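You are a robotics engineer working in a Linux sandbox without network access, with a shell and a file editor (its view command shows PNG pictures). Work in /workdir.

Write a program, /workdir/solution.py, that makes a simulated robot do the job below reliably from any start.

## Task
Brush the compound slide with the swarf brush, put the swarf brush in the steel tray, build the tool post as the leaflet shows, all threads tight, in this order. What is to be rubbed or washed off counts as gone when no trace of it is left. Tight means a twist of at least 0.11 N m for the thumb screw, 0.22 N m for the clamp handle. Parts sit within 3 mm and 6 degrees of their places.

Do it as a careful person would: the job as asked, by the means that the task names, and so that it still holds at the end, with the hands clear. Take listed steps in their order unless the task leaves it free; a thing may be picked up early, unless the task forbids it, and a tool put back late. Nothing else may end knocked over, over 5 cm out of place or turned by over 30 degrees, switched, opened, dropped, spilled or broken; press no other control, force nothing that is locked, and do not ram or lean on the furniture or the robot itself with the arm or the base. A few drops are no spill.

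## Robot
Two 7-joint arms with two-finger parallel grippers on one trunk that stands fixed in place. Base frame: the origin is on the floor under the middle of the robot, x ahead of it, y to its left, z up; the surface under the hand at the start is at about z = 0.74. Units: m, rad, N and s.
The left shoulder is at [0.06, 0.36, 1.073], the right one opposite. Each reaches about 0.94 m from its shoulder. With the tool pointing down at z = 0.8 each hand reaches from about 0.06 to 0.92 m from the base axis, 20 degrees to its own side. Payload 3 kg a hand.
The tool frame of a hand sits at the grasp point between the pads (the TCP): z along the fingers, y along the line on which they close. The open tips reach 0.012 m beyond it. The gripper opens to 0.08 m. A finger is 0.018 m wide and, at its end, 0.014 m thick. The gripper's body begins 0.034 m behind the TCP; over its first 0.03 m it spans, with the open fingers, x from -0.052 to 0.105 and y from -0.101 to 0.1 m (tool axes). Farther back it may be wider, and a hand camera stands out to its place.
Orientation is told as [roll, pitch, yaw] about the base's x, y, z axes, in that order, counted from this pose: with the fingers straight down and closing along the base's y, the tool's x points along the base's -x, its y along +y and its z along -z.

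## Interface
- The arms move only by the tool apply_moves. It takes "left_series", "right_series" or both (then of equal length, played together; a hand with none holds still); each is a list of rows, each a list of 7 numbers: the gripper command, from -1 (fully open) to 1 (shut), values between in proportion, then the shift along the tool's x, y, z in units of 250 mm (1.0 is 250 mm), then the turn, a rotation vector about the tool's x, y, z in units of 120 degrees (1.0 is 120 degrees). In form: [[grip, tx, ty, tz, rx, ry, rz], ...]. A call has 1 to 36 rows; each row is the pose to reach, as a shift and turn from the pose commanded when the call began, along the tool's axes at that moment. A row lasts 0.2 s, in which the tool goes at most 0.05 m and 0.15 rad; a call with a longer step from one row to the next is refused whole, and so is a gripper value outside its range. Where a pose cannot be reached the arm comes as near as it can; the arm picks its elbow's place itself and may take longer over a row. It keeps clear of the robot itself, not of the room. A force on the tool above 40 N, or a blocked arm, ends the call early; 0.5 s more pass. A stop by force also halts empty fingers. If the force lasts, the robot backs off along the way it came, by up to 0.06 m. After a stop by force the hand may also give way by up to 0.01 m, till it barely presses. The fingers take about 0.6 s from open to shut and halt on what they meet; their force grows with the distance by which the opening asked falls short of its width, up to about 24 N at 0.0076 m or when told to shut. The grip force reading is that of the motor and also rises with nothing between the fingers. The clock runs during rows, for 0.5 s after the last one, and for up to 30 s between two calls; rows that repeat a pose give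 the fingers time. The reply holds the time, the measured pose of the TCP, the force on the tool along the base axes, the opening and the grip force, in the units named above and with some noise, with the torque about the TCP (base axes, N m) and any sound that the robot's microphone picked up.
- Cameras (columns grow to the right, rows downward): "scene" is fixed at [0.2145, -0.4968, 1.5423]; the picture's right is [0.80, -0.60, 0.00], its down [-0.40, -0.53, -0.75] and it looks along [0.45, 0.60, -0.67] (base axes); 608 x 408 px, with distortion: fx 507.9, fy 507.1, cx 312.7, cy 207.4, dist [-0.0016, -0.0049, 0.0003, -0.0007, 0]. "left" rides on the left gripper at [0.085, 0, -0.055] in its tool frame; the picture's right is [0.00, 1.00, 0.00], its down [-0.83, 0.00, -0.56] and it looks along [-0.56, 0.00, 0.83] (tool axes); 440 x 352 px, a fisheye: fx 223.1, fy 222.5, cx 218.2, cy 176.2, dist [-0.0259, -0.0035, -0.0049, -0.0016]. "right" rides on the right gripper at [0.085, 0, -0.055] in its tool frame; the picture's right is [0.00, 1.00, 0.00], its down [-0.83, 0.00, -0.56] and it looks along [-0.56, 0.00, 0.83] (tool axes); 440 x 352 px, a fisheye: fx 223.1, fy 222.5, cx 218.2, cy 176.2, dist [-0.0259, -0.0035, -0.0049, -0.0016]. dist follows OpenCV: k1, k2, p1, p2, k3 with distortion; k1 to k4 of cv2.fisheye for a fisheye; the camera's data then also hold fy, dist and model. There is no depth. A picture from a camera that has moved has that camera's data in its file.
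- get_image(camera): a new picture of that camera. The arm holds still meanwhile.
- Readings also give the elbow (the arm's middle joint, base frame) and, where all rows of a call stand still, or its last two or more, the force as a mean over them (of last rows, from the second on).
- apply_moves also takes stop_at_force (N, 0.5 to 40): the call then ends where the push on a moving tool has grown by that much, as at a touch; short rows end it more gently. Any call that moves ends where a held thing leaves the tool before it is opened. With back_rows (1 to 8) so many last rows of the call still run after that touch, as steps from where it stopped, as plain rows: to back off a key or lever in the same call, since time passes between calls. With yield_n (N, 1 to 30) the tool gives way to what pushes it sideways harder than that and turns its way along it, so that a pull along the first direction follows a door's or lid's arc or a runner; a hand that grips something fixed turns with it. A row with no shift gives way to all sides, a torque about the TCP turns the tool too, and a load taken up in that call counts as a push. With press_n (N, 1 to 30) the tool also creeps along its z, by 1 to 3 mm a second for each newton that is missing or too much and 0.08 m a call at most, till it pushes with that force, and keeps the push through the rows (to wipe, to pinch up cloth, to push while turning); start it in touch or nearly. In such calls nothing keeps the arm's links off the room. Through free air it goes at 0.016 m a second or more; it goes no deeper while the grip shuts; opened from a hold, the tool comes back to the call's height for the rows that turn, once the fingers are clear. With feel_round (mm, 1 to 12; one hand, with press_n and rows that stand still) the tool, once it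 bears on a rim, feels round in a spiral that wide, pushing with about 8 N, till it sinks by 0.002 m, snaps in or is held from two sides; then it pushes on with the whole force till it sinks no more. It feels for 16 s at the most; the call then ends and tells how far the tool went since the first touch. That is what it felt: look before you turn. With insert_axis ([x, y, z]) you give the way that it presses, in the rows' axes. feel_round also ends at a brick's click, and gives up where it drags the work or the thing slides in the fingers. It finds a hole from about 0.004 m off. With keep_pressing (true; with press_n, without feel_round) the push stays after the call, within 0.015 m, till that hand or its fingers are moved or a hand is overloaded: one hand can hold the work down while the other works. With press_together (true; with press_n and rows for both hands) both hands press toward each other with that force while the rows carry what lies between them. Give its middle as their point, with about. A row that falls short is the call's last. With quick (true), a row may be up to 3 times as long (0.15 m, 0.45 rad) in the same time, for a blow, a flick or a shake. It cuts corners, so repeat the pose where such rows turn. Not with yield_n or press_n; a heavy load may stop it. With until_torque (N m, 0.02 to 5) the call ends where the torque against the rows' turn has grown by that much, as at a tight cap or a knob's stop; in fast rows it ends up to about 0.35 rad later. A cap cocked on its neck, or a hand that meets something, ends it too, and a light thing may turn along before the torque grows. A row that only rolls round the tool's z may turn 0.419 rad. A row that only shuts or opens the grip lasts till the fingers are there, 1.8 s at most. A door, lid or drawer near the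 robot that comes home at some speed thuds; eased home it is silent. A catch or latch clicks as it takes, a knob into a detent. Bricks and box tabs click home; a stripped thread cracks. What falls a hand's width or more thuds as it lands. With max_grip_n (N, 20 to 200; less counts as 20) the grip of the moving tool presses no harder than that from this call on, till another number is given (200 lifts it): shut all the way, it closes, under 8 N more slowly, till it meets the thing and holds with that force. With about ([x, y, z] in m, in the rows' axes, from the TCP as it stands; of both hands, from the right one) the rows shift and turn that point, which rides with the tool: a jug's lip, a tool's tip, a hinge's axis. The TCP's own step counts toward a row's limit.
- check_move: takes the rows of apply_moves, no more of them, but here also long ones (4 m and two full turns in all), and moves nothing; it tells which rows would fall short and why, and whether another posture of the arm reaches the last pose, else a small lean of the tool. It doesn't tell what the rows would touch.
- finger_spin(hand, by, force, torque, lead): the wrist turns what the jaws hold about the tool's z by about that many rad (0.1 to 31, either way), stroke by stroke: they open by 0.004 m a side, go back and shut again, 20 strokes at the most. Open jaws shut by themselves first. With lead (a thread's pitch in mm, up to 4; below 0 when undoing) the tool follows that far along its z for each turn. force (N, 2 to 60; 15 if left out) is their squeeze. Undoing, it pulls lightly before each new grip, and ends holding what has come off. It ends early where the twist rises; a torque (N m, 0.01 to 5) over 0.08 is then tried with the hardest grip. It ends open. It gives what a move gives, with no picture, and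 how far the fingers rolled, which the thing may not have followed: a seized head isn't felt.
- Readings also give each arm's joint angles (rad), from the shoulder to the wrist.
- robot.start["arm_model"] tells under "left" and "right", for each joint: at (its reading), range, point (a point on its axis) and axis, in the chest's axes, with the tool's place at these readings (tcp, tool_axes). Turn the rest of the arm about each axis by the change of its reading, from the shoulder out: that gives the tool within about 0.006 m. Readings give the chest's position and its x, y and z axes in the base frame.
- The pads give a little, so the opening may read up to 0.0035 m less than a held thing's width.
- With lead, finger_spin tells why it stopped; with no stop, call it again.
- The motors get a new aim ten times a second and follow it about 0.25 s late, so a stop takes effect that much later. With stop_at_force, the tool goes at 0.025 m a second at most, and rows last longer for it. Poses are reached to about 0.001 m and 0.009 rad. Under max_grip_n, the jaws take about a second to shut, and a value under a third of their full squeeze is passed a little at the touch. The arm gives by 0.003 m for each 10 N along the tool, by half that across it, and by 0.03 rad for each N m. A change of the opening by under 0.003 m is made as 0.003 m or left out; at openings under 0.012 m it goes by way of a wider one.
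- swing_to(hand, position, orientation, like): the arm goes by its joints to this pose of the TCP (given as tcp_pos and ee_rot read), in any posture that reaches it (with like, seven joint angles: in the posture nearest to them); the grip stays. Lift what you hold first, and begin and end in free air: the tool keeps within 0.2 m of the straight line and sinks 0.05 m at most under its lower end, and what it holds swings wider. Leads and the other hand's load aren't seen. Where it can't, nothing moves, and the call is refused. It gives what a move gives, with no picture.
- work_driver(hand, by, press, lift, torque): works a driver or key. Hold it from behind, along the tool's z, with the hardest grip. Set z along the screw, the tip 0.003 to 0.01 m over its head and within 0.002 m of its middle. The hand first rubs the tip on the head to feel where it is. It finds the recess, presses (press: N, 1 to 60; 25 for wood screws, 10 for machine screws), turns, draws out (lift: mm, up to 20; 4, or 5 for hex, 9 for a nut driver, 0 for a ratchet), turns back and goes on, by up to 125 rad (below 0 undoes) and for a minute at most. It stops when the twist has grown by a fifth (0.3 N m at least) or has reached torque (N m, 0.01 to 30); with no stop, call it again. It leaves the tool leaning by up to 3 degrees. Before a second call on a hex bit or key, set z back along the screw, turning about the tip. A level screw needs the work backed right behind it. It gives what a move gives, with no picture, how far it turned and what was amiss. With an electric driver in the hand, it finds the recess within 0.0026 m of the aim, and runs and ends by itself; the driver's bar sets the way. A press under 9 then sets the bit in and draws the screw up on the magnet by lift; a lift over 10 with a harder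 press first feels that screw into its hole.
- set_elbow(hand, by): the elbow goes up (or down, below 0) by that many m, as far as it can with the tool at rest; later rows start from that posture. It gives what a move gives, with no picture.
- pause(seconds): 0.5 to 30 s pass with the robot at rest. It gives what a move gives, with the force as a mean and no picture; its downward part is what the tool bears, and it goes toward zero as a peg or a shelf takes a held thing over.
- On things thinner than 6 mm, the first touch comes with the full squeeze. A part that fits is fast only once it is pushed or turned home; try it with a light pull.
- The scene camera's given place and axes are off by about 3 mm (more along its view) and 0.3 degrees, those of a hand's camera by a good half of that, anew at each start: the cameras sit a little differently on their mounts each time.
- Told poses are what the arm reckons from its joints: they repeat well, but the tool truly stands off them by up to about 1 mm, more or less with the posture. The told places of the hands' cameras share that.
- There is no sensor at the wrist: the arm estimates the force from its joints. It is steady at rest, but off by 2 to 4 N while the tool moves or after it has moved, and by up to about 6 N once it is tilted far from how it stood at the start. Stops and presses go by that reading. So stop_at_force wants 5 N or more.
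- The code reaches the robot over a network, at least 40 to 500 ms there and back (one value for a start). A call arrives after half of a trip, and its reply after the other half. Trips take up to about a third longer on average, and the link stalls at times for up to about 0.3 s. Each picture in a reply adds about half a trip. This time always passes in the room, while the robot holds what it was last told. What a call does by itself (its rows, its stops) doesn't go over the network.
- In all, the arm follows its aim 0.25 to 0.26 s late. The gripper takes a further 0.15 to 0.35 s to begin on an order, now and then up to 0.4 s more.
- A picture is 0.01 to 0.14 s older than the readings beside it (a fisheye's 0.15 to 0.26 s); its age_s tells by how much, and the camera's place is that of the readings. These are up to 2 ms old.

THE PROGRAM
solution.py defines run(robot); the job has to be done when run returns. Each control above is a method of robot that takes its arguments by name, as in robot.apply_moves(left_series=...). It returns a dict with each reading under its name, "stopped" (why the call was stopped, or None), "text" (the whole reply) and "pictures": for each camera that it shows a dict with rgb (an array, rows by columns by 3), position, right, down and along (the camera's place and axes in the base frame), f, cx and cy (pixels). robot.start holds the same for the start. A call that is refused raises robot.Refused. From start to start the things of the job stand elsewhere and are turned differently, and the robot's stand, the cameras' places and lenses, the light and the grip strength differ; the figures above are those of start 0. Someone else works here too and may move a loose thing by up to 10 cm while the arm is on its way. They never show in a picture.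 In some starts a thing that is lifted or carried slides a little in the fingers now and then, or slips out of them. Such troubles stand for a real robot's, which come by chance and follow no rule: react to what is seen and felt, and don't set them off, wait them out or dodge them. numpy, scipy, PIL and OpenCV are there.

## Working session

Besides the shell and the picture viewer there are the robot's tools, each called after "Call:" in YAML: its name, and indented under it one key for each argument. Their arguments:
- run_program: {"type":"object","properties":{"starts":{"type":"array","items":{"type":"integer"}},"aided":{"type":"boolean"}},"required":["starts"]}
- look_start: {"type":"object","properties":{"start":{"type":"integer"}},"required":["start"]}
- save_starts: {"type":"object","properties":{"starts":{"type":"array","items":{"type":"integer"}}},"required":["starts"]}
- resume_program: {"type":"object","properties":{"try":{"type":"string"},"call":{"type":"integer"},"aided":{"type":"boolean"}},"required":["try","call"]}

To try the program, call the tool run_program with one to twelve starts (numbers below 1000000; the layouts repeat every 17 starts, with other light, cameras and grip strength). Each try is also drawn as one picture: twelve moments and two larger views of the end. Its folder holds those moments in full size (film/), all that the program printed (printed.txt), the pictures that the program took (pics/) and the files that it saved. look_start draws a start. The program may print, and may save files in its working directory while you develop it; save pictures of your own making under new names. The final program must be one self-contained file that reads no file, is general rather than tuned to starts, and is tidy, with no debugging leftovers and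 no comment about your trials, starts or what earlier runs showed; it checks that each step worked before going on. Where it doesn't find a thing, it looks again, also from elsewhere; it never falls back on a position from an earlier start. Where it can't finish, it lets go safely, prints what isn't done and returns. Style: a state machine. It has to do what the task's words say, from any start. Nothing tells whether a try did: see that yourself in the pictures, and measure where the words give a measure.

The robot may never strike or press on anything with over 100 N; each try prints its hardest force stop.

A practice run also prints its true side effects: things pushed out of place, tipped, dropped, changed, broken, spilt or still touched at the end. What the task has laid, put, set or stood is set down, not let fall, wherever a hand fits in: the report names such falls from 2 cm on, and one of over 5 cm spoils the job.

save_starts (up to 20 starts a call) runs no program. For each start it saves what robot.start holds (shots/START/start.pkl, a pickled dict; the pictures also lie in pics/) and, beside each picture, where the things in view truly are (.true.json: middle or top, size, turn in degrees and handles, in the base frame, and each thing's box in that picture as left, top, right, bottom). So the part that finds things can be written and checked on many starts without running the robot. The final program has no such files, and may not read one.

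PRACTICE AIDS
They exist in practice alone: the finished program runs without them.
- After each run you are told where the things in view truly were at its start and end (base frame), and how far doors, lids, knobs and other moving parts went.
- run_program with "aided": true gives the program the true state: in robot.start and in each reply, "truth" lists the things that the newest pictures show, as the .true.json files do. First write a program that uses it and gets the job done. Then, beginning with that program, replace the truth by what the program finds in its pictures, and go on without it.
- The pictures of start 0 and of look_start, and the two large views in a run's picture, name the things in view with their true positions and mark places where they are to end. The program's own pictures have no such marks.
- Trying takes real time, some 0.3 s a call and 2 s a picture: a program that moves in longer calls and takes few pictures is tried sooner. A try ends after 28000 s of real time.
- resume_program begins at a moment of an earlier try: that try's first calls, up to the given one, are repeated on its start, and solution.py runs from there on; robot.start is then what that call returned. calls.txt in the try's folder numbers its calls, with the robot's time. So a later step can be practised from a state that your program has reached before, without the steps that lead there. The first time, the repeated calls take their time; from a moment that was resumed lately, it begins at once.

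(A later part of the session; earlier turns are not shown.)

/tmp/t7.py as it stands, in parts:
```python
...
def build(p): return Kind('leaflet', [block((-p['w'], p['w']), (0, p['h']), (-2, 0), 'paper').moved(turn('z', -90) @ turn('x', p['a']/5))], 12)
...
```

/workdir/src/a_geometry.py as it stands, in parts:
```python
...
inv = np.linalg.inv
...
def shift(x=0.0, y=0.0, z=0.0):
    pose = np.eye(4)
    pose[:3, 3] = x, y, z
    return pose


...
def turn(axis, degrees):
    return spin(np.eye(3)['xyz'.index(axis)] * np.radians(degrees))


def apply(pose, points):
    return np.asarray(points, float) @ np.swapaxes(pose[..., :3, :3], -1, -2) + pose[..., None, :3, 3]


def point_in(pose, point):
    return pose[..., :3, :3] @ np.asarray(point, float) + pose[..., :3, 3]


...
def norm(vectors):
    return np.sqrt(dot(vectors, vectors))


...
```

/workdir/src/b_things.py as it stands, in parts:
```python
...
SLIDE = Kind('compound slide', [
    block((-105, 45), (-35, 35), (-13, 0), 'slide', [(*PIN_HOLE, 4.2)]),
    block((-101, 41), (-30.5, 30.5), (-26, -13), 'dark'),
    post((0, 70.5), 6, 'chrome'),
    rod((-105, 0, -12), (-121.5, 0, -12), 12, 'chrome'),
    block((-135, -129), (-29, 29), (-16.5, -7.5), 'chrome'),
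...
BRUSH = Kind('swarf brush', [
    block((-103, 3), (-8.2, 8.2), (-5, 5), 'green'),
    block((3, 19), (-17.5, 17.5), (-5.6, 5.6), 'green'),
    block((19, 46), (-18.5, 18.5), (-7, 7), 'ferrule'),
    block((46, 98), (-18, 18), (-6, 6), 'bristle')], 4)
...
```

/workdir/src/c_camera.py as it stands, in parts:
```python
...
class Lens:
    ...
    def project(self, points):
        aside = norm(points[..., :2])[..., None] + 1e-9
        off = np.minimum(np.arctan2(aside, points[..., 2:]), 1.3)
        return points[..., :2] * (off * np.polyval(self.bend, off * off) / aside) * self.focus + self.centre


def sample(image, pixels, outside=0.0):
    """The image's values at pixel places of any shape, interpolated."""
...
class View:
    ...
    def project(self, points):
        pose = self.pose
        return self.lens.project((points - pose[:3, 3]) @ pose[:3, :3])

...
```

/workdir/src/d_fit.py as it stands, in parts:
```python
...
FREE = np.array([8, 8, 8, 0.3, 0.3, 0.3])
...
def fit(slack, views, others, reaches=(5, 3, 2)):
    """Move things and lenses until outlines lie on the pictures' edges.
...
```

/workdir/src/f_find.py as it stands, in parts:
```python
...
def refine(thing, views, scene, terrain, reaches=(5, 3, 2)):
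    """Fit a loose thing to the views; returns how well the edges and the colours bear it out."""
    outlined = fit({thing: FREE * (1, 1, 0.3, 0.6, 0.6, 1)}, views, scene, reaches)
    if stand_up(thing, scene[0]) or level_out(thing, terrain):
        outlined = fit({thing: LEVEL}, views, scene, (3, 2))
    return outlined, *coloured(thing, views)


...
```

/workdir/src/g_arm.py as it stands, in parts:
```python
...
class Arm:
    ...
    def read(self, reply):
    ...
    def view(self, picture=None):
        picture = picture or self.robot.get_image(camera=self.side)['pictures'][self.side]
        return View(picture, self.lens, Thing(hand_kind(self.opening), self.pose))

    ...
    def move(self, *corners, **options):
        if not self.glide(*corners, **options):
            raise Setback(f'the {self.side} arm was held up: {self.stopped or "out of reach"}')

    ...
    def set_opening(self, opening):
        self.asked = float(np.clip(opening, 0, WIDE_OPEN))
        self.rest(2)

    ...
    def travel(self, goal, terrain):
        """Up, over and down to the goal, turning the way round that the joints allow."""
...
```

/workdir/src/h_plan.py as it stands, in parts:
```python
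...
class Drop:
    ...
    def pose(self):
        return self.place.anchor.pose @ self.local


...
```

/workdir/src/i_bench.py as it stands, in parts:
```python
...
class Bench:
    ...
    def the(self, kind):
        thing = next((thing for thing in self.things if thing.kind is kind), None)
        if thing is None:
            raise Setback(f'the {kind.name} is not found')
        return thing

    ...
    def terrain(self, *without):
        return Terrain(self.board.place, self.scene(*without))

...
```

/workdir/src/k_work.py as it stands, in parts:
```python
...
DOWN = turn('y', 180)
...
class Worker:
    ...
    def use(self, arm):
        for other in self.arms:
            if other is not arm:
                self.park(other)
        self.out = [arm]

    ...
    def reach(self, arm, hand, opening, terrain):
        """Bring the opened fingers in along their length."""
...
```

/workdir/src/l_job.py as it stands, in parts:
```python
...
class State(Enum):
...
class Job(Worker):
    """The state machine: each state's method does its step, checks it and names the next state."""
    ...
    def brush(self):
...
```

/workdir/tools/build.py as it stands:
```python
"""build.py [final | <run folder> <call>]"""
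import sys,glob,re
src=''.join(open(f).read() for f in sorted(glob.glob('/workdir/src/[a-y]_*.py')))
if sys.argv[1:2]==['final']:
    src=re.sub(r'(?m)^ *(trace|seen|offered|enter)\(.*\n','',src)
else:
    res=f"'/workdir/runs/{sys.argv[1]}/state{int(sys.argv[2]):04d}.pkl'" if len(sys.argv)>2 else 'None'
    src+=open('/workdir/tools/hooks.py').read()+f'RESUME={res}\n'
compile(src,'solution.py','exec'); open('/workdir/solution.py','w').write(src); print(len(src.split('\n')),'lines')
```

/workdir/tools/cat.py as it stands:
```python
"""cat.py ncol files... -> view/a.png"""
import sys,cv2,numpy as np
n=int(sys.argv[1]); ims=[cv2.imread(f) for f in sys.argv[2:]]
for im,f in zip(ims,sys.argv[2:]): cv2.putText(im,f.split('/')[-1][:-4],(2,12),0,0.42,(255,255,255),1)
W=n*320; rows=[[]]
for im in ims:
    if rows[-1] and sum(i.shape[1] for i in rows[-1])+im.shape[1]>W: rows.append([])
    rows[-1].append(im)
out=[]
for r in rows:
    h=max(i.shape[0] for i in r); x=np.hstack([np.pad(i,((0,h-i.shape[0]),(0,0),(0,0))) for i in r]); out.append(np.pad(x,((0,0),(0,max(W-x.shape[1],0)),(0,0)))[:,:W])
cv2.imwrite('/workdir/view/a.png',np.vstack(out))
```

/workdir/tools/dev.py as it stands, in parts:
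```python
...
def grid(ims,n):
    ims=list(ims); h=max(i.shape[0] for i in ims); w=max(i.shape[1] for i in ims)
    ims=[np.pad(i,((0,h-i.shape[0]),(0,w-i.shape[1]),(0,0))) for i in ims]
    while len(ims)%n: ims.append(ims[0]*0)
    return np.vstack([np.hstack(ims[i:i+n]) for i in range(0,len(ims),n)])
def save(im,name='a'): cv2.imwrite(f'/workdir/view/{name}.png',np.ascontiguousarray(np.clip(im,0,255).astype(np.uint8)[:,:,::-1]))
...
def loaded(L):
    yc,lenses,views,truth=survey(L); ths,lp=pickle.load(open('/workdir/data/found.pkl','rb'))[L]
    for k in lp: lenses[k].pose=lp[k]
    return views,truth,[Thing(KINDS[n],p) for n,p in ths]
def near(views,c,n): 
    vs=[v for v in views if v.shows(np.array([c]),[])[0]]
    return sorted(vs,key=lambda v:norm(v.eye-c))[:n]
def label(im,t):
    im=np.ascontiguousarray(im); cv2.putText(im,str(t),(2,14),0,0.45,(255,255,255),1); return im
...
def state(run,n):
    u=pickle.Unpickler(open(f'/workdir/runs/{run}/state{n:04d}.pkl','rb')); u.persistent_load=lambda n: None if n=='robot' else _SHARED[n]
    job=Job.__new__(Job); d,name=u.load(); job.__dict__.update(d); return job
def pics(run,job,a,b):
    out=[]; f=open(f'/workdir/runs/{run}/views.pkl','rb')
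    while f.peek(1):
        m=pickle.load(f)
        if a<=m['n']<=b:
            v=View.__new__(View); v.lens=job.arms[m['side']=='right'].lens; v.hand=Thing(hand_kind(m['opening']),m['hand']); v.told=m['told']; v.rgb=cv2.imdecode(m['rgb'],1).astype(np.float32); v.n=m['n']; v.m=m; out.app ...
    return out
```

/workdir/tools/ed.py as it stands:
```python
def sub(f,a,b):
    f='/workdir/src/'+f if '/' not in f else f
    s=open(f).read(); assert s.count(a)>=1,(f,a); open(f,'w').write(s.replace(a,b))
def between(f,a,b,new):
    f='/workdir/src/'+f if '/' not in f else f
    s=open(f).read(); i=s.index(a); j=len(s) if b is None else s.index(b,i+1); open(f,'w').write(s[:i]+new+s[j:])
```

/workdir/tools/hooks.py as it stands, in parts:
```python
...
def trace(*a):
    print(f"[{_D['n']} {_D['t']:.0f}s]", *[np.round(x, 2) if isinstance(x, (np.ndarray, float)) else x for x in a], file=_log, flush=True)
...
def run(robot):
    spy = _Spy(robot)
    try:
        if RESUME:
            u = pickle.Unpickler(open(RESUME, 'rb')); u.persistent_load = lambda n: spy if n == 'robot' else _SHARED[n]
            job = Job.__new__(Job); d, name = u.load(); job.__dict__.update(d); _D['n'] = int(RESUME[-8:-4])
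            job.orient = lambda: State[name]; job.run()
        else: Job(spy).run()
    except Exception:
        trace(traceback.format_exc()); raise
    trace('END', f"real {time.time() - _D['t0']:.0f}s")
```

```bash
cd /workdir; cut -c1-200 runs/021_start0/log.txt | head -60; cd runs/021_start0;  python3 ../../tools/cat.py 4 v00[4-9]*
```

```text
[0 0s] ==== ORIENT  real 0s
[0 0s] board [744.79 112.21 755.  ] -0.12 48.780804 0.58
[0 0s] ==== SURVEY index pin real 0s
[31 64s] calibration left [ 0.59  0.44  2.3  -0.3  -0.04 -0.1 ] pads [0.54 0.43 1.21] [0.14 0.16 0.1 ]
[31 64s] calibration right [ 1.77  0.91 -0.29 -0.14  0.08  0.09] pads [0.16 0.28 1.02] [0.18 0.08 0.11]
[31 64s] calibration left [ 0.6   1.13  2.12 -0.16 -0.01 -0.09] pads [0.2  0.47 0.94] [0.14 0.16 0.11]
[31 64s] calibration right [ 1.8   1.28 -0.42 -0.06  0.06  0.1 ] pads [0.01 0.28 0.88] [0.18 0.08 0.11]
[31 64s] found 15 missing []
[31 64s] ==== SECURE index pin real 83s
[31 64s] pick thumb screw right cost 0.89 at pick 0.37 flaw 0.05 arrival 0.44 tilt 17.95 grasp [2.75 0.   4.76] [-0.5   0.   -0.87] 18.0 31.1
[36 102s] confirm thumb screw 0.64 0.36 [ 1.38 -0.33 -0.58 -1.51  0.21  2.66]
[36 102s]      truth thumb screw err [ 0.6 -0.9 -1.6] tilt 46/51 yaw -48/123.0 z 0.756 
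[36 102s] pick thumb screw right cost 0.93 at pick 0.17 flaw 0.05 arrival 0.68 tilt 10.4 grasp [3.31 0.   4.39] [-0.6  0.  -0.8] 18.0 31.1
[41 112s] grip thumb screw 16.8 for 18.0 [ 0.6  1.1 -0.2]
[43 114s] hold thumb screw 0.57 [-0.12 -0.03 -0.82 -0.01 -0.09 -0.01] opening 16.8
[43 114s]      truth thumb screw err [ 0.7 -1.7 -0.8] tilt 46/51 yaw 133/121.0 z 0.786 
[43 114s] drop goal 0.69 [660.02 135.82 791.04] tilt 37.06 run 0
[45 120s] hold thumb screw 0.77 [-0.2  -0.01  0.76  0.   -0.86  0.  ] opening 16.8
[45 120s]      truth thumb screw err [0.7 0.2 0.1] tilt 1/5 yaw -150/-159.0 z 0.805 
[48 125s] sank stopped in row 9 ( [ 0.5  -0.3  15.32] [-0.1  1.4 -0.5] 16.8
[50 129s] sank stopped in row 7 ( [ 0.2   1.41 15.62] [ 0.8  1.3 -2.3] 16.8
[52 133s] sank stopped in row 6 ( [-0.4  -1.1  15.62] [ 0.9 -0.3 -1.4] 16.8
[54 137s] sank stopped in row 6 ( [-0.4   0.2  15.52] [-0.4  1.6 -0.6] 16.8
[56 140s] sank stopped in row 6 ( [ 0.6  -0.7  15.32] [-0.3  0.7 -0.6] 16.8
[58 144s] sank stopped in row 6 ( [ 0.    1.2  15.52] [0.1 1.5 1.3] 16.8
[60 148s] sank stopped in row 6 ( [ 1.1  -0.5  15.62] [ 0.4  1.8 -1.4] 16.8
[62 151s] sank stopped in row 6 ( [-0.5   0.8  15.52] [ 0.3  0.9 -1.4] 16.8
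[64 155s] sank stopped in row 5 ( [-1.2  -0.89 15.52] [-1.3  0.4 -0.8] 16.8
[66 161s] sank stopped in row 16  [ 1.7   0.9  -0.18] [-0.7  1.2  0.6] 16.8
[68 164s] ==== BRUSH index pin real 210s
[68 164s] pick swarf brush left cost 0.46 at pick 0.2 flaw 0.04 arrival 0.07 tilt 19.7 grasp [-15.88   0.     5.17] [ 0.34  0.   -0.94] 24.0 37.1
[75 183s] confirm swarf brush 0.6 0.62 [0.1  0.93 0.75 2.83 2.48 0.73]
[75 183s]      truth swarf brush err [-0.2  2.2  2.6] tilt 3/1 yaw -89/-90.0 z 0.768 
[75 183s] pick swarf brush left cost 0.27 at pick 0.15 flaw 0.04 arrival 0.07 tilt 16.88 grasp [-15.88   0.     5.17] [ 0.34  0.   -0.94] 24.0 37.1
[80 193s] grip swarf brush 23.2 for 24.0 [-1.4  0.   0. ]
[82 195s] hold swarf brush 0.56 [ 0.37 -0.05 -0.74 -0.05  0.42  0.06] opening 23.2
[82 195s]      truth swarf brush err [-1.1  2.1  2.3] tilt 3/1 yaw -89/-90.0 z 0.789 
[82 195s] drop goal 0.44 [730.88   4.16 824.85] tilt 12.41 run 0
[85 206s] hold swarf brush 0.52 [ 1.44  0.2  -0.33 -0.06  3.    0.29] opening 23.2
[85 206s]      truth swarf brush err [ 1.1 -0.6  2.1] tilt 29/28 yaw 29/28.0 z 0.864 
[85 206s] confirm compound slide 0.77 0.95 [ 0.78  0.02 -0.    0.   -0.   -0.3 ]
[85 206s]      truth compound slide err [0.6 0.6 0.3] tilt 0/0 yaw 89/-90.0 z 0.803 
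[93 252s] hold swarf brush 0.56 [ 1.4   0.09 -1.46 -0.05  6.09  0.23] opening 23.2
[93 252s]      truth swarf brush err [1.6 0.2 3.2] tilt 26/24 yaw 30/29.0 z 0.876 
[93 252s] ==== STOW index pin real 358s
[93 252s] SETBACK no place is found to put the swarf brush
[93 252s] ==== RECOVER index pin real 358s
[94 254s] SETBACK no place is found to put the swarf brush
[94 254s] ==== RECOVER index pin real 360s
[95 256s] SETBACK no place is found to put the swarf brush
[95 256s] ==== RECOVER index pin real 362s
[96 257s] SETBACK no place is found to put the swarf brush
[96 257s] ==== RECOVER index pin real 363s
[97 259s] SETBACK no place is found to put the swarf brush
[97 259s] ==== FINISH index pin real 365s
[98 265s] END real 371s
```

View /workdir/view/a.png

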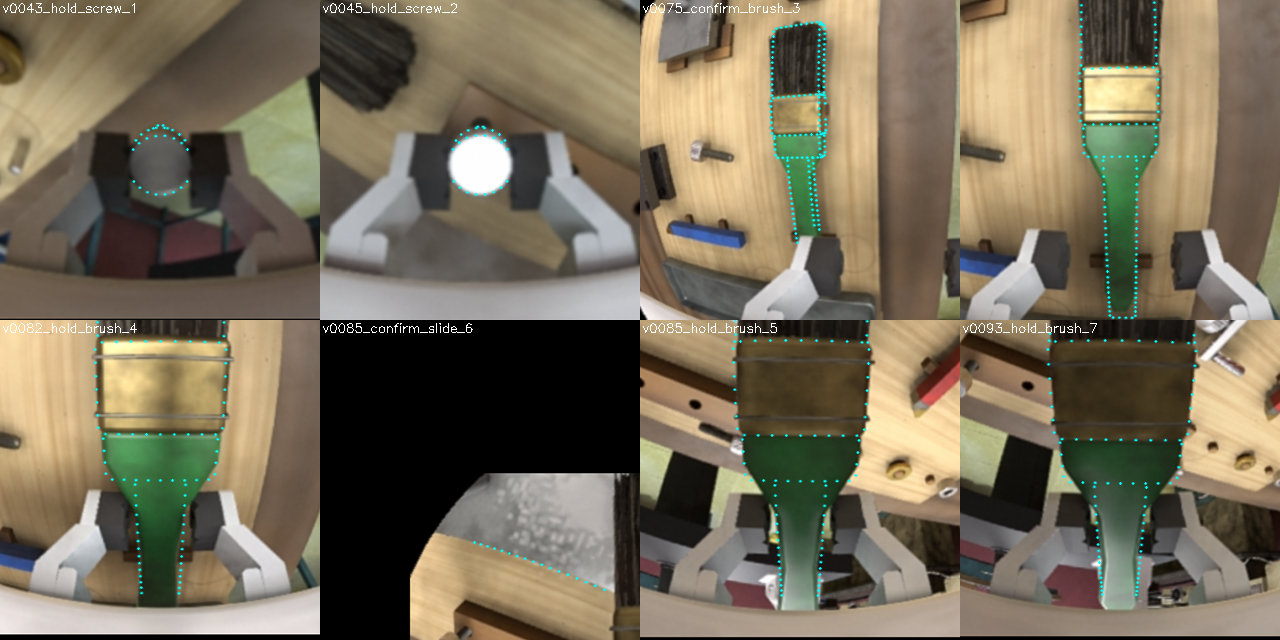

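```bash
cd /workdir; for d in runs/018_* runs/019_*; do echo $d $(stat -c %y $d/solution.py | cut -c12-19) $(stat -c %y $d/pics/000_left.png | cut -c12-19) $(stat -c %y $d/film.png | cut -c12-19); done; ls runs/021_start0/film; awk '{print $1,$2,$4}' runs/021_start0/calls.txt | sed -n '84,94p'; ls -l --time-style=full-iso runs/021_start0/v00* | cut -c35-
```

```text
runs/018_start19 11:22:26 00:00:00 00:00:00
runs/018_start20 11:21:56 00:00:00 00:00:00
runs/018_start21 11:22:00 00:00:00 00:00:00
runs/018_start22 11:22:26 00:00:00 00:00:00
runs/018_start23 11:22:26 00:00:00 00:00:00
runs/018_start24 11:22:01 00:00:00 00:00:00
runs/018_start25 11:22:24 00:00:00 00:00:00
runs/018_start26 11:22:01 00:00:00 00:00:00
runs/019_start27 11:24:38 00:00:00 00:00:00
runs/019_start28 11:25:00 00:00:00 00:00:00
runs/019_start29 11:24:38 00:00:00 00:00:00
runs/019_start30 11:25:00 00:00:00 00:00:00
runs/019_start31 11:24:37 00:00:00 00:00:00
runs/019_start32 11:25:00 00:00:00 00:00:00
runs/019_start33 11:24:38 00:00:00 00:00:00
00_0s.png
01_22s.png
02_36s.png
03_56s.png
04_95s.png
05_114s.png
06_129s.png
07_153s.png
08_171s.png
09_202s.png
10_231s.png
11_266s.png
84 206.5 apply_moves
85 206.8 get_image
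86 215.0 apply_moves
87 222.9 apply_moves
88 230.9 apply_moves
89 239.0 apply_moves
90 247.1 apply_moves
91 250.0 apply_moves
92 251.5 apply_moves
93 251.8 get_image
94 253.8 apply_moves
27-01-03 13:16:57.925125512 +0000 runs/021_start0/v0036_confirm_screw_0.png
27-01-03 13:17:11.917126181 +0000 runs/021_start0/v0043_hold_screw_1.png
27-01-03 13:17:19.681126553 +0000 runs/021_start0/v0045_hold_screw_2.png
27-01-03 13:18:50.661130902 +0000 runs/021_start0/v0075_confirm_brush_3.png
27-01-03 13:19:00.613131378 +0000 runs/021_start0/v0082_hold_brush_4.png
27-01-03 13:19:12.645131953 +0000 runs/021_start0/v0085_confirm_slide_6.png
27-01-03 13:19:12.521131947 +0000 runs/021_start0/v0085_hold_brush_5.png
27-01-03 13:21:04.325137292 +0000 runs/021_start0/v0093_hold_brush_7.png
```

View /workdir/runs/021_start0/film.png

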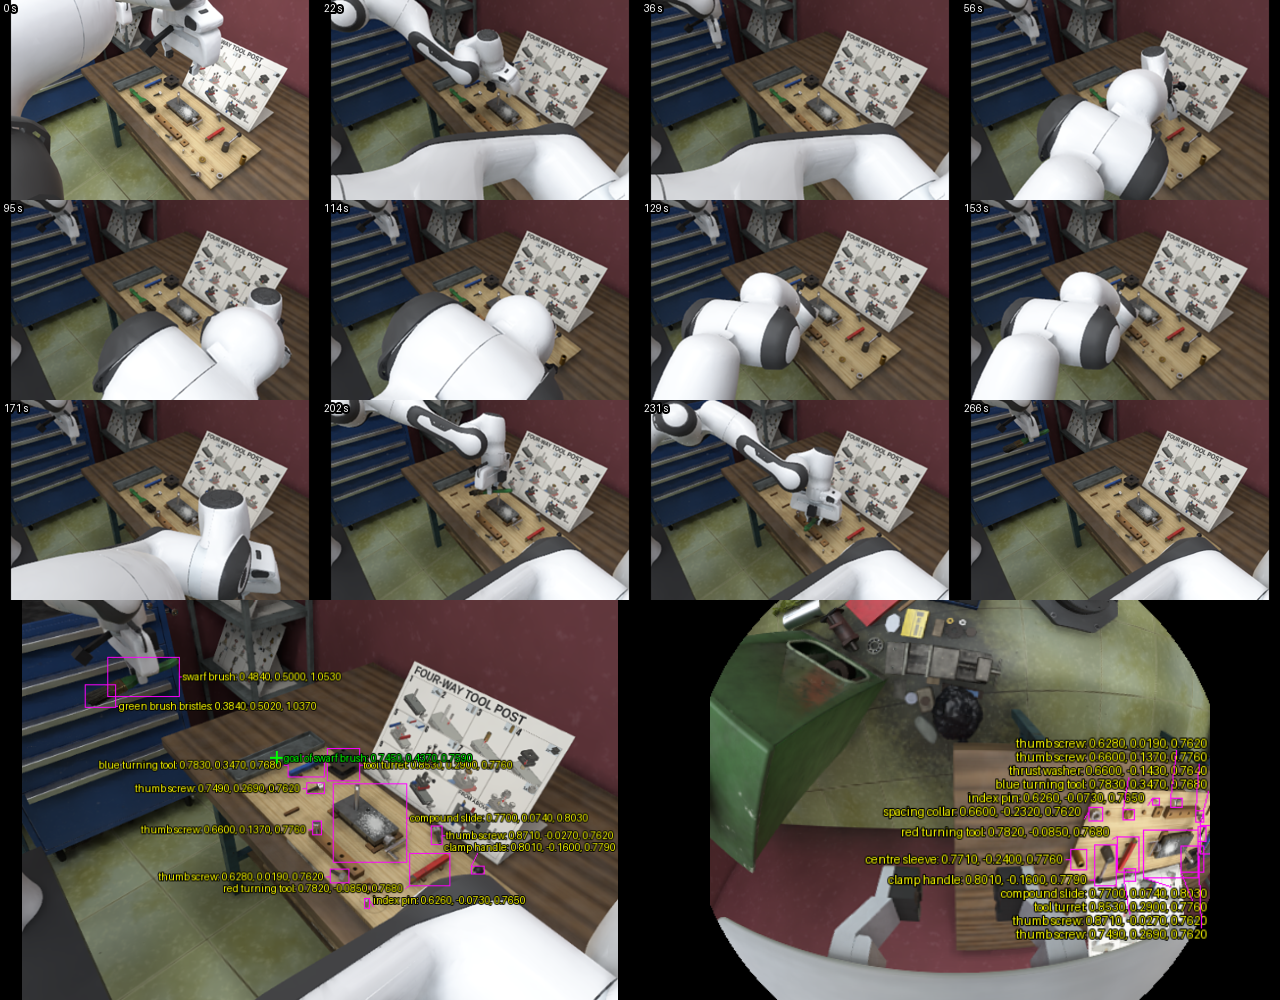

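```bash
cd /workdir; grep -l -i "brush" runs/0*_start*/solution.py | head; for r in 007 008 009 010; do echo == $r; ls -d runs/${r}_*; done; f=$(grep -l -i "stroke\|brush" runs/00[6-9]*/solution.py runs/01[01]*/solution.py | tail -1); echo $f; cat $f | cut -c1-220 | head -50; cat $(dirname $f)/log.txt | cut -c1-220 | head -30
```

```text
runs/007_start0/solution.py
runs/008_start0/solution.py
runs/009_start0/solution.py
runs/020_start0/solution.py
runs/021_start0/solution.py
== 007
runs/007_start0
== 008
runs/008_start0
== 009
runs/009_start0
== 010
runs/010_start0
runs/009_start0/solution.py
import sys,os,time
sys.path.insert(0,'/workdir/tools')
from mv import *
def run(robot):
    L=Arm(robot,'left'); A=Arm(robot,'right')
    A.go([0.5,-0.4,1.1],rpy(0,0,0))
    B=T([0.66,0.17,0.768],rot('z',-90))   # brush tip frame, x toward the bristles
    G=T([-0.10,0,0.008],rpy(0,D(-18),0))
    goT(L,T([0,0,0.08])@B@G); L.open_to(0.06); goT(L,B@G,step=0.01,stop_at_force=8); L.hold(1); log(L.st())
    goT(L,T([0,0,0.12])@B@G,step=0.02); log(L.st())
    def tip(x,y,z): return T([x,y,z],rot('z',-15)@rot('y',32))@G
    def look():
        goT(L,tip(0.70,0.07,0.87)); goT(L,tip(0.65,0.3,0.88)); A.go([0.72,0.05,0.9],rpy(0,D(-15),D(25))); A.pic(); A.go([0.6,-0.25,0.95]); goT(L,tip(0.70,0.07,0.87))
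    look()
    for k in range(7):
        y=0.07; z=0.773
        goT(L,tip(0.798,y,0.81)); 
        if k<3: path(L,[tip(x,y,zz) for _ in range(2) for x,zz in [(0.798,0.785),(0.798,z),(0.798,z),(0.785,z),(0.77,z),(0.755,z),(0.74,z),(0.73,z),(0.73,0.79),(0.765,0.80),(0.798,0.80)]])
        else: path(L,[tip(0.798,y,0.785)]+[tip(x,y,z) for _ in range(2) for x in (0.798,0.798,0.785,0.77,0.755,0.74,0.735,0.735,0.75,0.765,0.78)])
        log(L.st(),tru(L.last,'brush')); look()
t=13.1 p=[0.659, 0.2699, 0.775] rot=[0.002, -0.314, -1.569] F=[0.7, 1.0, -2.0] T=[-0.21, -0.04, 0.06] open=0.0375 ff=24.3 
t=15.0 p=[0.6596, 0.2706, 0.8957] rot=[0.002, -0.314, -1.569] F=[-1.5, -0.4, -1.0] T=[0.09, -0.26, 0.25] open=0.0375 ff=23.9 
t=35.2 p=[0.7195, 0.0913, 0.8588] rot=[0.0, 0.251, -0.262] F=[0.0, 0.8, -0.4] T=[0.02, -0.03, 0.08] open=0.0375 ff=24.0  [([0.691, 0.099, 0.869], -15.0, 32, None), ([0.774, 0.077, 0.816], None, None, 0.5)]
t=53.4 p=[0.7199, 0.0908, 0.8591] rot=[-0.005, 0.251, -0.264] F=[-0.6, -0.1, -1.6] T=[0.2, -0.06, -0.02] open=0.0375 ff=24.1  [([0.691, 0.099, 0.869], -15.0, 31, None), ([0.775, 0.076, 0.816], None, None, 0.5)]
t=71.0 p=[0.7203, 0.0911, 0.8593] rot=[0.002, 0.248, -0.26] F=[-0.3, 1.1, -1.1] T=[-0.15, 0.01, -0.01] open=0.0375 ff=24.1  [([0.692, 0.099, 0.869], -15.0, 31, None), ([0.775, 0.077, 0.816], None, None, 0.5)]
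t=92.0 p=[0.7019, 0.0908, 0.8331] rot=[0.002, 0.245, -0.26] F=[-1.1, 1.0, 0.9] T=[-0.18, -0.03, 0.05] open=0.0375 ff=23.4  [([0.673, 0.099, 0.843], -15.0, 31, None), ([0.759, 0.076, 0.795], None, None, -11.5)]
t=112.7 p=[0.7016, 0.0907, 0.8323] rot=[0.001, 0.244, -0.26] F=[-0.9, 0.6, 0.5] T=[0.04, 0.01, 0.13] open=0.0375 ff=24.1  [([0.673, 0.098, 0.842], -15.0, 30, None), ([0.759, 0.075, 0.795], None, None, -11.8)]
t=131.9 p=[0.7015, 0.0906, 0.8322] rot=[0.002, 0.244, -0.26] F=[-0.6, 0.5, 1.3] T=[-0.09, -0.07, 0.19] open=0.0375 ff=24.3  [([0.673, 0.098, 0.842], -15.0, 30, None), ([0.759, 0.075, 0.795], None, None, -11.8)]
t=154.3 p=[0.7021, 0.0912, 0.8322] rot=[0.002, 0.244, -0.26] F=[-1.1, 0.4, -0.1] T=[-0.08, -0.07, 0.19] open=0.0375 ff=24.6  [([0.673, 0.099, 0.842], -15.0, 30, None), ([0.76, 0.076, 0.795], None, None, -11.3)]
```

```bash
cd /workdir; python3 - <<'E'
import cv2,numpy as np,glob
a=[cv2.imread(f) for f in ('runs/021_start0/film/02_36s.png','runs/021_start0/film/10_231s.png','runs/021_start0/film/11_266s.png',sorted(glob.glob('runs/009_start0/film/*'))[-1])]
print(a[0].shape)
cv2.imwrite('view/a.png',np.hstack([cv2.resize(i[170:280,300:410],None,fx=3,fy=3,interpolation=cv2.INTER_CUBIC) for i in a]))
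E
```

```text
(400, 640, 3)
```

View /workdir/view/a.png

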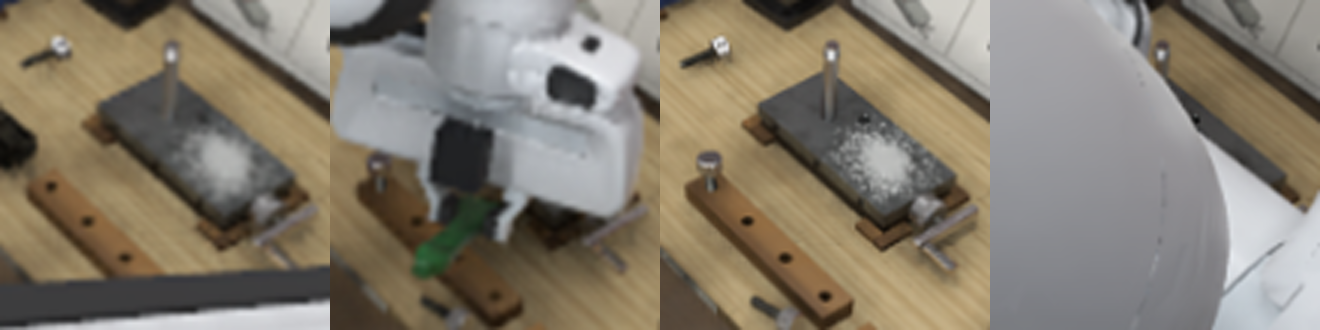

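```bash
cd /workdir; export OMP_NUM_THREADS=1 OPENBLAS_NUM_THREADS=1
python3 - <<'E'
exec(open('tools/ed.py').read())
sub('/workdir/tools/hooks.py',"job.orient = lambda: State[name]; job.run()","job.orient = lambda: State[name]; globals().get('experiment', Job.run)(job)")
sub('/workdir/tools/build.py',"f'RESUME={res}\\n'","f'RESUME={res}\\n'+(open(sys.argv[3]).read() if len(sys.argv)>3 else '')")
sub('f_find.py',"    outlined = fit({thing: FREE * (1, 1, 0.3, 0.6, 0.6, 1)}, views, scene, reaches)","    tilting = 0.6 if thing.kind.leans else 0.04\n    outlined = fit({thing: FREE * (1, 1, 0.3, tilting, tilting, 1)}, views, scene, reaches)")
E
cat > /tmp/x1.py <<'E'
def experiment(job):
    b=job.bench; L,R=job.arms; brush=b.the(BRUSH); slide=b.the(SLIDE); T=b.terrain(brush)
    job.use(L); G=shift(GX,0,6)@turn('y',180-20)@turn('z',0)
    G=G if (brush.pose@G)[1,0]<0 else G@turn('z',180)
    job.reach(L,brush.pose@G,55,b.terrain()); L.set_opening(0); trace('open',L.opening)
    L.load,L.hold,L.width=brush,inv(G),L.opening
    L.move(shift(z=60)@L.pose)
    R.set_opening(80); R.travel(slide.pose@shift(-215,20,150)@turn('z',0)@turn('y',-25)@DOWN,T)
    def look(tag):
        v=R.view(); xs,ys=np.meshgrid(np.arange(-105,0,.5),np.arange(-35,35,.5)); P=apply(slide.pose,np.dstack([xs,ys,0*xs]))
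        ims.append(cv2.putText(np.ascontiguousarray(sample(v.rgb,v.project(P))),tag,(2,12),0,0.45,(255,0,0),1))
        cv2.imwrite('sw.png',np.vstack([np.hstack((ims+[ims[0]*0]*5)[i:i+6]) for i in range(0,len(ims),6)])[:,:,::-1])
    ims=[]
    def tip(y,z,slope): return slide.pose@shift(-64,y,z)@turn('z',-90)@turn('y',slope)@shift(-98,0,6)@G
    for slope,dip in TESTS:
        L.travel(tip(0,40,slope),T)
        if not ims: look('start')
        L.move(tip(0,-dip,slope),stride=10); L.move(*[tip(y,-dip,slope) for y in (25,-25,25,-25,0)],stride=16)
        L.view(); trace(slope,dip,L.force,[(x.get('tilt'),x.get('now')) for x in _D['truth'] if 'brush' in x['name']])
        L.move(tip(20,40,slope)); look(f'{slope} {dip}')
GX=-15; TESTS=[(25,10),(32,14),(40,8),(48,8),(56,8),(64,8),(72,8)]
E
python3 tools/build.py 021_start0 68 /tmp/x1.py
```

```text
2009 lines
```

Call:
resume_program:
  try: "021_start0"
  call: 68
  aided: true

```text
start 0: the program crashed; ended at 245 s after 33 calls; force stops 0; side effects: post brush is still touched; picture: runs/022_start0/film.png
truly, at the start (base frame, m): swarf brush middle [0.66, 0.3, 0.768], turned -90.0 degrees; compound slide middle [0.77, 0.074, 0.803], turned -90.0 degrees; post tray top [0.745, 0.437, 0.759], turned -90.0 degrees; index pin middle [0.626, -0.073, 0.765], turned -56.0 degrees; centre sleeve middle [0.771, -0.24, 0.776], turned 130.0 degrees; tool turret middle [0.853, 0.29, 0.776], turned -174.0 degrees; blue turning tool middle [0.783, 0.347, 0.768], turned -90.0 degrees; red turning tool middle [0.782, -0.085, 0.768], turned 90.0 degrees; thrust washer middle [0.66, -0.143, 0.764], turned -90.0 degrees; spacing collar middle [0.66, -0.232, 0.762], turned -120.0 degrees; thumb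 screw middle [0.871, -0.027, 0.762], turned -71.0 degrees; thumb screw middle [0.599, -0.172, 0.756], turned 123.0 degrees; thumb screw middle [0.628, 0.019, 0.762], turned 149.0 degrees; thumb screw middle [0.749, 0.269, 0.762], turned 117.0 degrees; clamp handle middle [0.8, -0.16, 0.781], turned 0.0 degrees; green brush bristles middle [0.66, 0.199, 0.769], turned to 0.6 degrees (shut 0.0, open 50.0)
truly, at the end (base frame, m): swarf brush middle [0.69, 0.071, 0.872], turned 0.0 degrees; compound slide middle [0.77, 0.074, 0.803], turned -90.0 degrees; post tray top [0.745, 0.437, 0.759], turned -90.0 degrees; index pin middle [0.626, -0.073, 0.765], turned -56.0 degrees; centre sleeve middle [0.771, -0.24, 0.776], turned 130.0 degrees; tool turret middle [0.853, 0.29, 0.776], turned -174.0 degrees; blue turning tool middle [0.783, 0.347, 0.768], turned -90.0 degrees; red turning tool middle [0.782, -0.085, 0.768], turned 90.0 degrees; thrust washer middle [0.66, -0.143, 0.764], turned -90.0 degrees; spacing collar middle [0.66, -0.232, 0.762], turned -120.0 degrees; thumb screw middle [0.871, -0.027, 0.762], turned -71.0 degrees; thumb screw middle [0.66, 0.137, 0.776], turned -159.0 degrees; thumb screw middle [0.628, 0.019, 0.762], turned 149.0 degrees; thumb screw middle [0.749, 0.269, 0.762], turned 117.0 degrees; clamp handle middle [0.8, -0.16, 0.78], turned 0.0 degrees; green brush bristles middle [0.763, 0.071, 0.802], turned to -4.5 degrees (shut 0.0, open 50.0)
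truly, parts that move: green brush bristles turns from 0 (shut) to 50 (open) degrees: 0.6 at the start, -12.5 to 0.6 on the way, -4.5 at the end
[ WARN:0@160.858] global loadsave.cpp:1063 imwrite_ Unsupported depth image for selected encoder is fallbacked to CV_8U.
Traceback (most recent call last):
  File "solution.py", line 1982, in run
    job.orient = lambda: State[name]; globals().get('experiment', Job.run)(job)
                                      ~~~~~~~~~~~~~~~~~~~~~~~~~~~~~~~~~~~~^^^^^
  File "solution.py", line 2005, in experiment
    L.move(tip(0,-dip,slope),stride=10); L.move(*[tip(y,-dip,slope) for y in (25,-25,25,-25,0)],stride=16)
                                         ~~~~~~^^^^^^^^^^^^^^^^^^^^^^^^^^^^^^^^^^^^^^^^^^^^^^^^^^^^^^^^^^^
  File "solution.py", line 1026, in move
    raise Setback(f'the {self.side} arm was held up: {self.stopped or "out of reach"}')
<run_path>.Setback: the left arm was held up: out of reach
```

```bash
cd /workdir; cut -c1-260 runs/022_start0/log.txt | head -12
```

```text
[75 184s] open 23.2
[84 212s] 25 10 [0.4 0.3 0.7] [(24, None), (None, -11.1)]
[90 224s] 32 14 [ 0.2 -0.3  0.2] [(29, None), (None, -10.5)]
[96 236s] 40 8 [-0.1 -0.3 -0.3] [(37, None), (None, -4.8)]
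[101 245s]    !! None left hand out of reach, approached as far as the arm can: row 6 (row 6: the arm is stretched; short by 0.011 m and 0.0 rad)
[101 245s] Traceback (most recent call last):
  File "solution.py", line 1982, in run
    job.orient = lambda: State[name]; globals().get('experiment', Job.run)(job)
                                      ~~~~~~~~~~~~~~~~~~~~~~~~~~~~~~~~~~~~^^^^^
  File "solution.py", line 2005, in experiment
    L.move(tip(0,-dip,slope),stride=10); L.move(*[tip(y,-dip,slope) for y in (25,-25,25,-25,0)],stride=16)
                                         ~~~~~~^^^^^^^^^^^^^^^^^^^^^^^^^^^^^^^^^^^^^^^^^^^^^^^^^^^^^^^^^^^
```

View /workdir/runs/022_start0/sw.png

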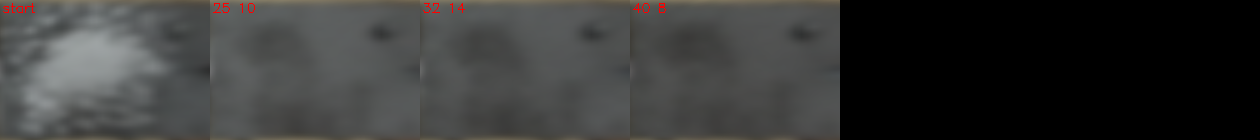

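```bash
cd /workdir; export OMP_NUM_THREADS=1 OPENBLAS_NUM_THREADS=1
cat > /tmp/t16.py <<'E'
exec(open('/workdir/tools/dev.py').read())
ims=[]
for L in range(0,17,2):
    views,truth,sc=loaded(L); sl=[t for t in sc if t.kind is SLIDE][0]
    for v in near(views,point_in(sl.pose,(-60,0,1)),2):
        ys,xs=np.mgrid[-35:35:0.7,-105:45:0.7]; P=apply(sl.pose,np.dstack([xs,ys,0*xs]))
        im=sample(v.rgb,v.project(P)); g=np.log(im.mean(2)+10); G=ndimage.gaussian_filter
        band=G(g,1.5)-G(g,4); s=np.sqrt(G(band**2,5))
        ims.append(np.vstack([label(im.astype(np.uint8),f'{L} {norm(v.eye-P[50,60]):.0f}'),np.dstack([s*5000]*3).clip(0,255)]))
        print(L,np.percentile(s[15:-15,15:110],[10,50,90]).round(3),np.percentile(s[15:-15,175:200],[50,90]).round(3),end=' | ')
save(grid(ims,6))
E
python3 /tmp/t16.py
```

```text
0 [0.01 0.01 0.03] [0.01 0.03] | 0 [0.01 0.02 0.05] [0.02 0.04] | 2 [0.01 0.02 0.02] [0.01 0.04] | 2 [0.01 0.02 0.04] [0.02 0.04] | 4 [0.01 0.02 0.03] [0.01 0.03] | 4 [0.01 0.02 0.04] [0.01 0.04] | 6 [0.01 0.02 0.03] [0.01 0.06] | 6 [0.01 0.03 0.06] [0.01 0.03] | 8 [0.01 0.02 0.03] [0.01 0.03] | 8 [0.01 0.03 0.05] [0.02 0.04] | 10 [0.01 0.02 0.02] [0.01 0.03] | 10 [0.01 0.02 0.04] [0.02 0.04] | 12 [0.01 0.01 0.03] [0.01 0.04] | 12 [0.01 0.02 0.04] [0.02 0.04] | 14 [0.01 0.02 0.03] [0.01 0.03] | 14 [0.01 0.02 0.04] [0.02 0.04] | 16 [0.01 0.02 0.03] [0.01 0.04] | 16 [0.01 0.02 0.05] [0.02 0.04] | 
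```

View /workdir/view/a.png

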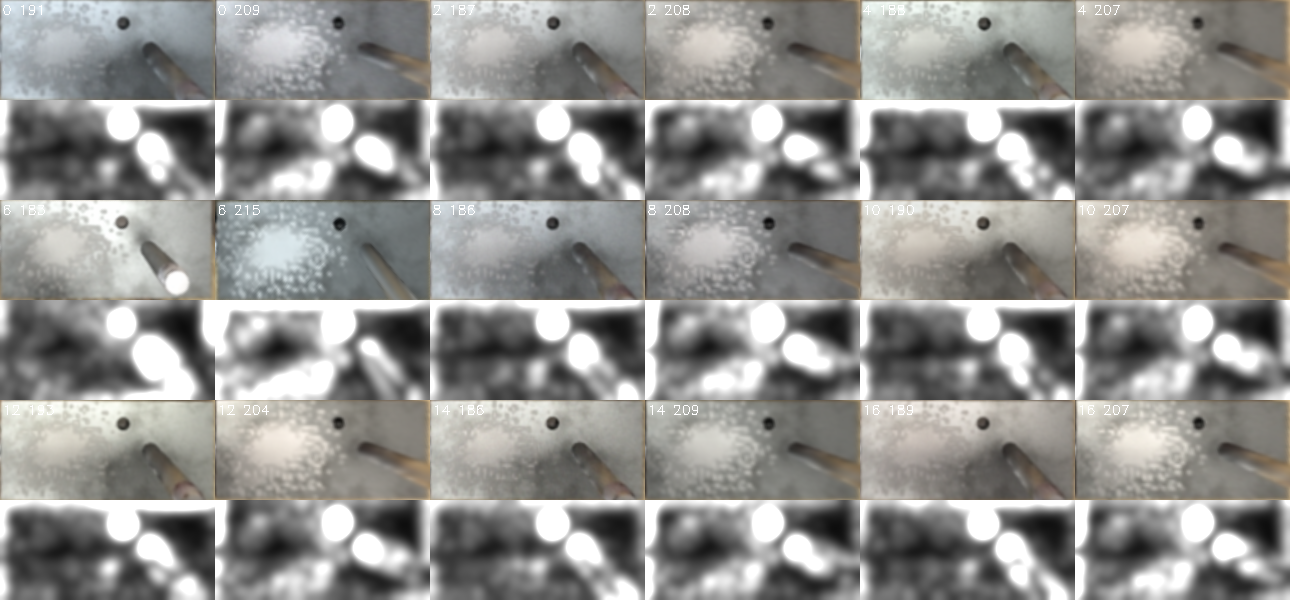

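```bash
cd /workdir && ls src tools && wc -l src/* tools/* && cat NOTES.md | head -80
```

```text
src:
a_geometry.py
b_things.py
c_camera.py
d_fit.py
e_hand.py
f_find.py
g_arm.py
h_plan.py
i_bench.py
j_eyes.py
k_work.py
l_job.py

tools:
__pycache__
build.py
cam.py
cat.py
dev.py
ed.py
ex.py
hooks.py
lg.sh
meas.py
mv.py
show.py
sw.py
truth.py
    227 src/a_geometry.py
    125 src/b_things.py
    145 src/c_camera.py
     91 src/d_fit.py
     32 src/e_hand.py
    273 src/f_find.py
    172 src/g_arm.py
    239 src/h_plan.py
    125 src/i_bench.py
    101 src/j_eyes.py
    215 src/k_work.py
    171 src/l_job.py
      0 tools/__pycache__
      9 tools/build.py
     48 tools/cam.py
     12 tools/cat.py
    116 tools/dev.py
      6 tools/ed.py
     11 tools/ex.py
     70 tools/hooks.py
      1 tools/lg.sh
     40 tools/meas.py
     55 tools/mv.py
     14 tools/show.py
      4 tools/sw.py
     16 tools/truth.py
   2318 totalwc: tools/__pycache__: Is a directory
```

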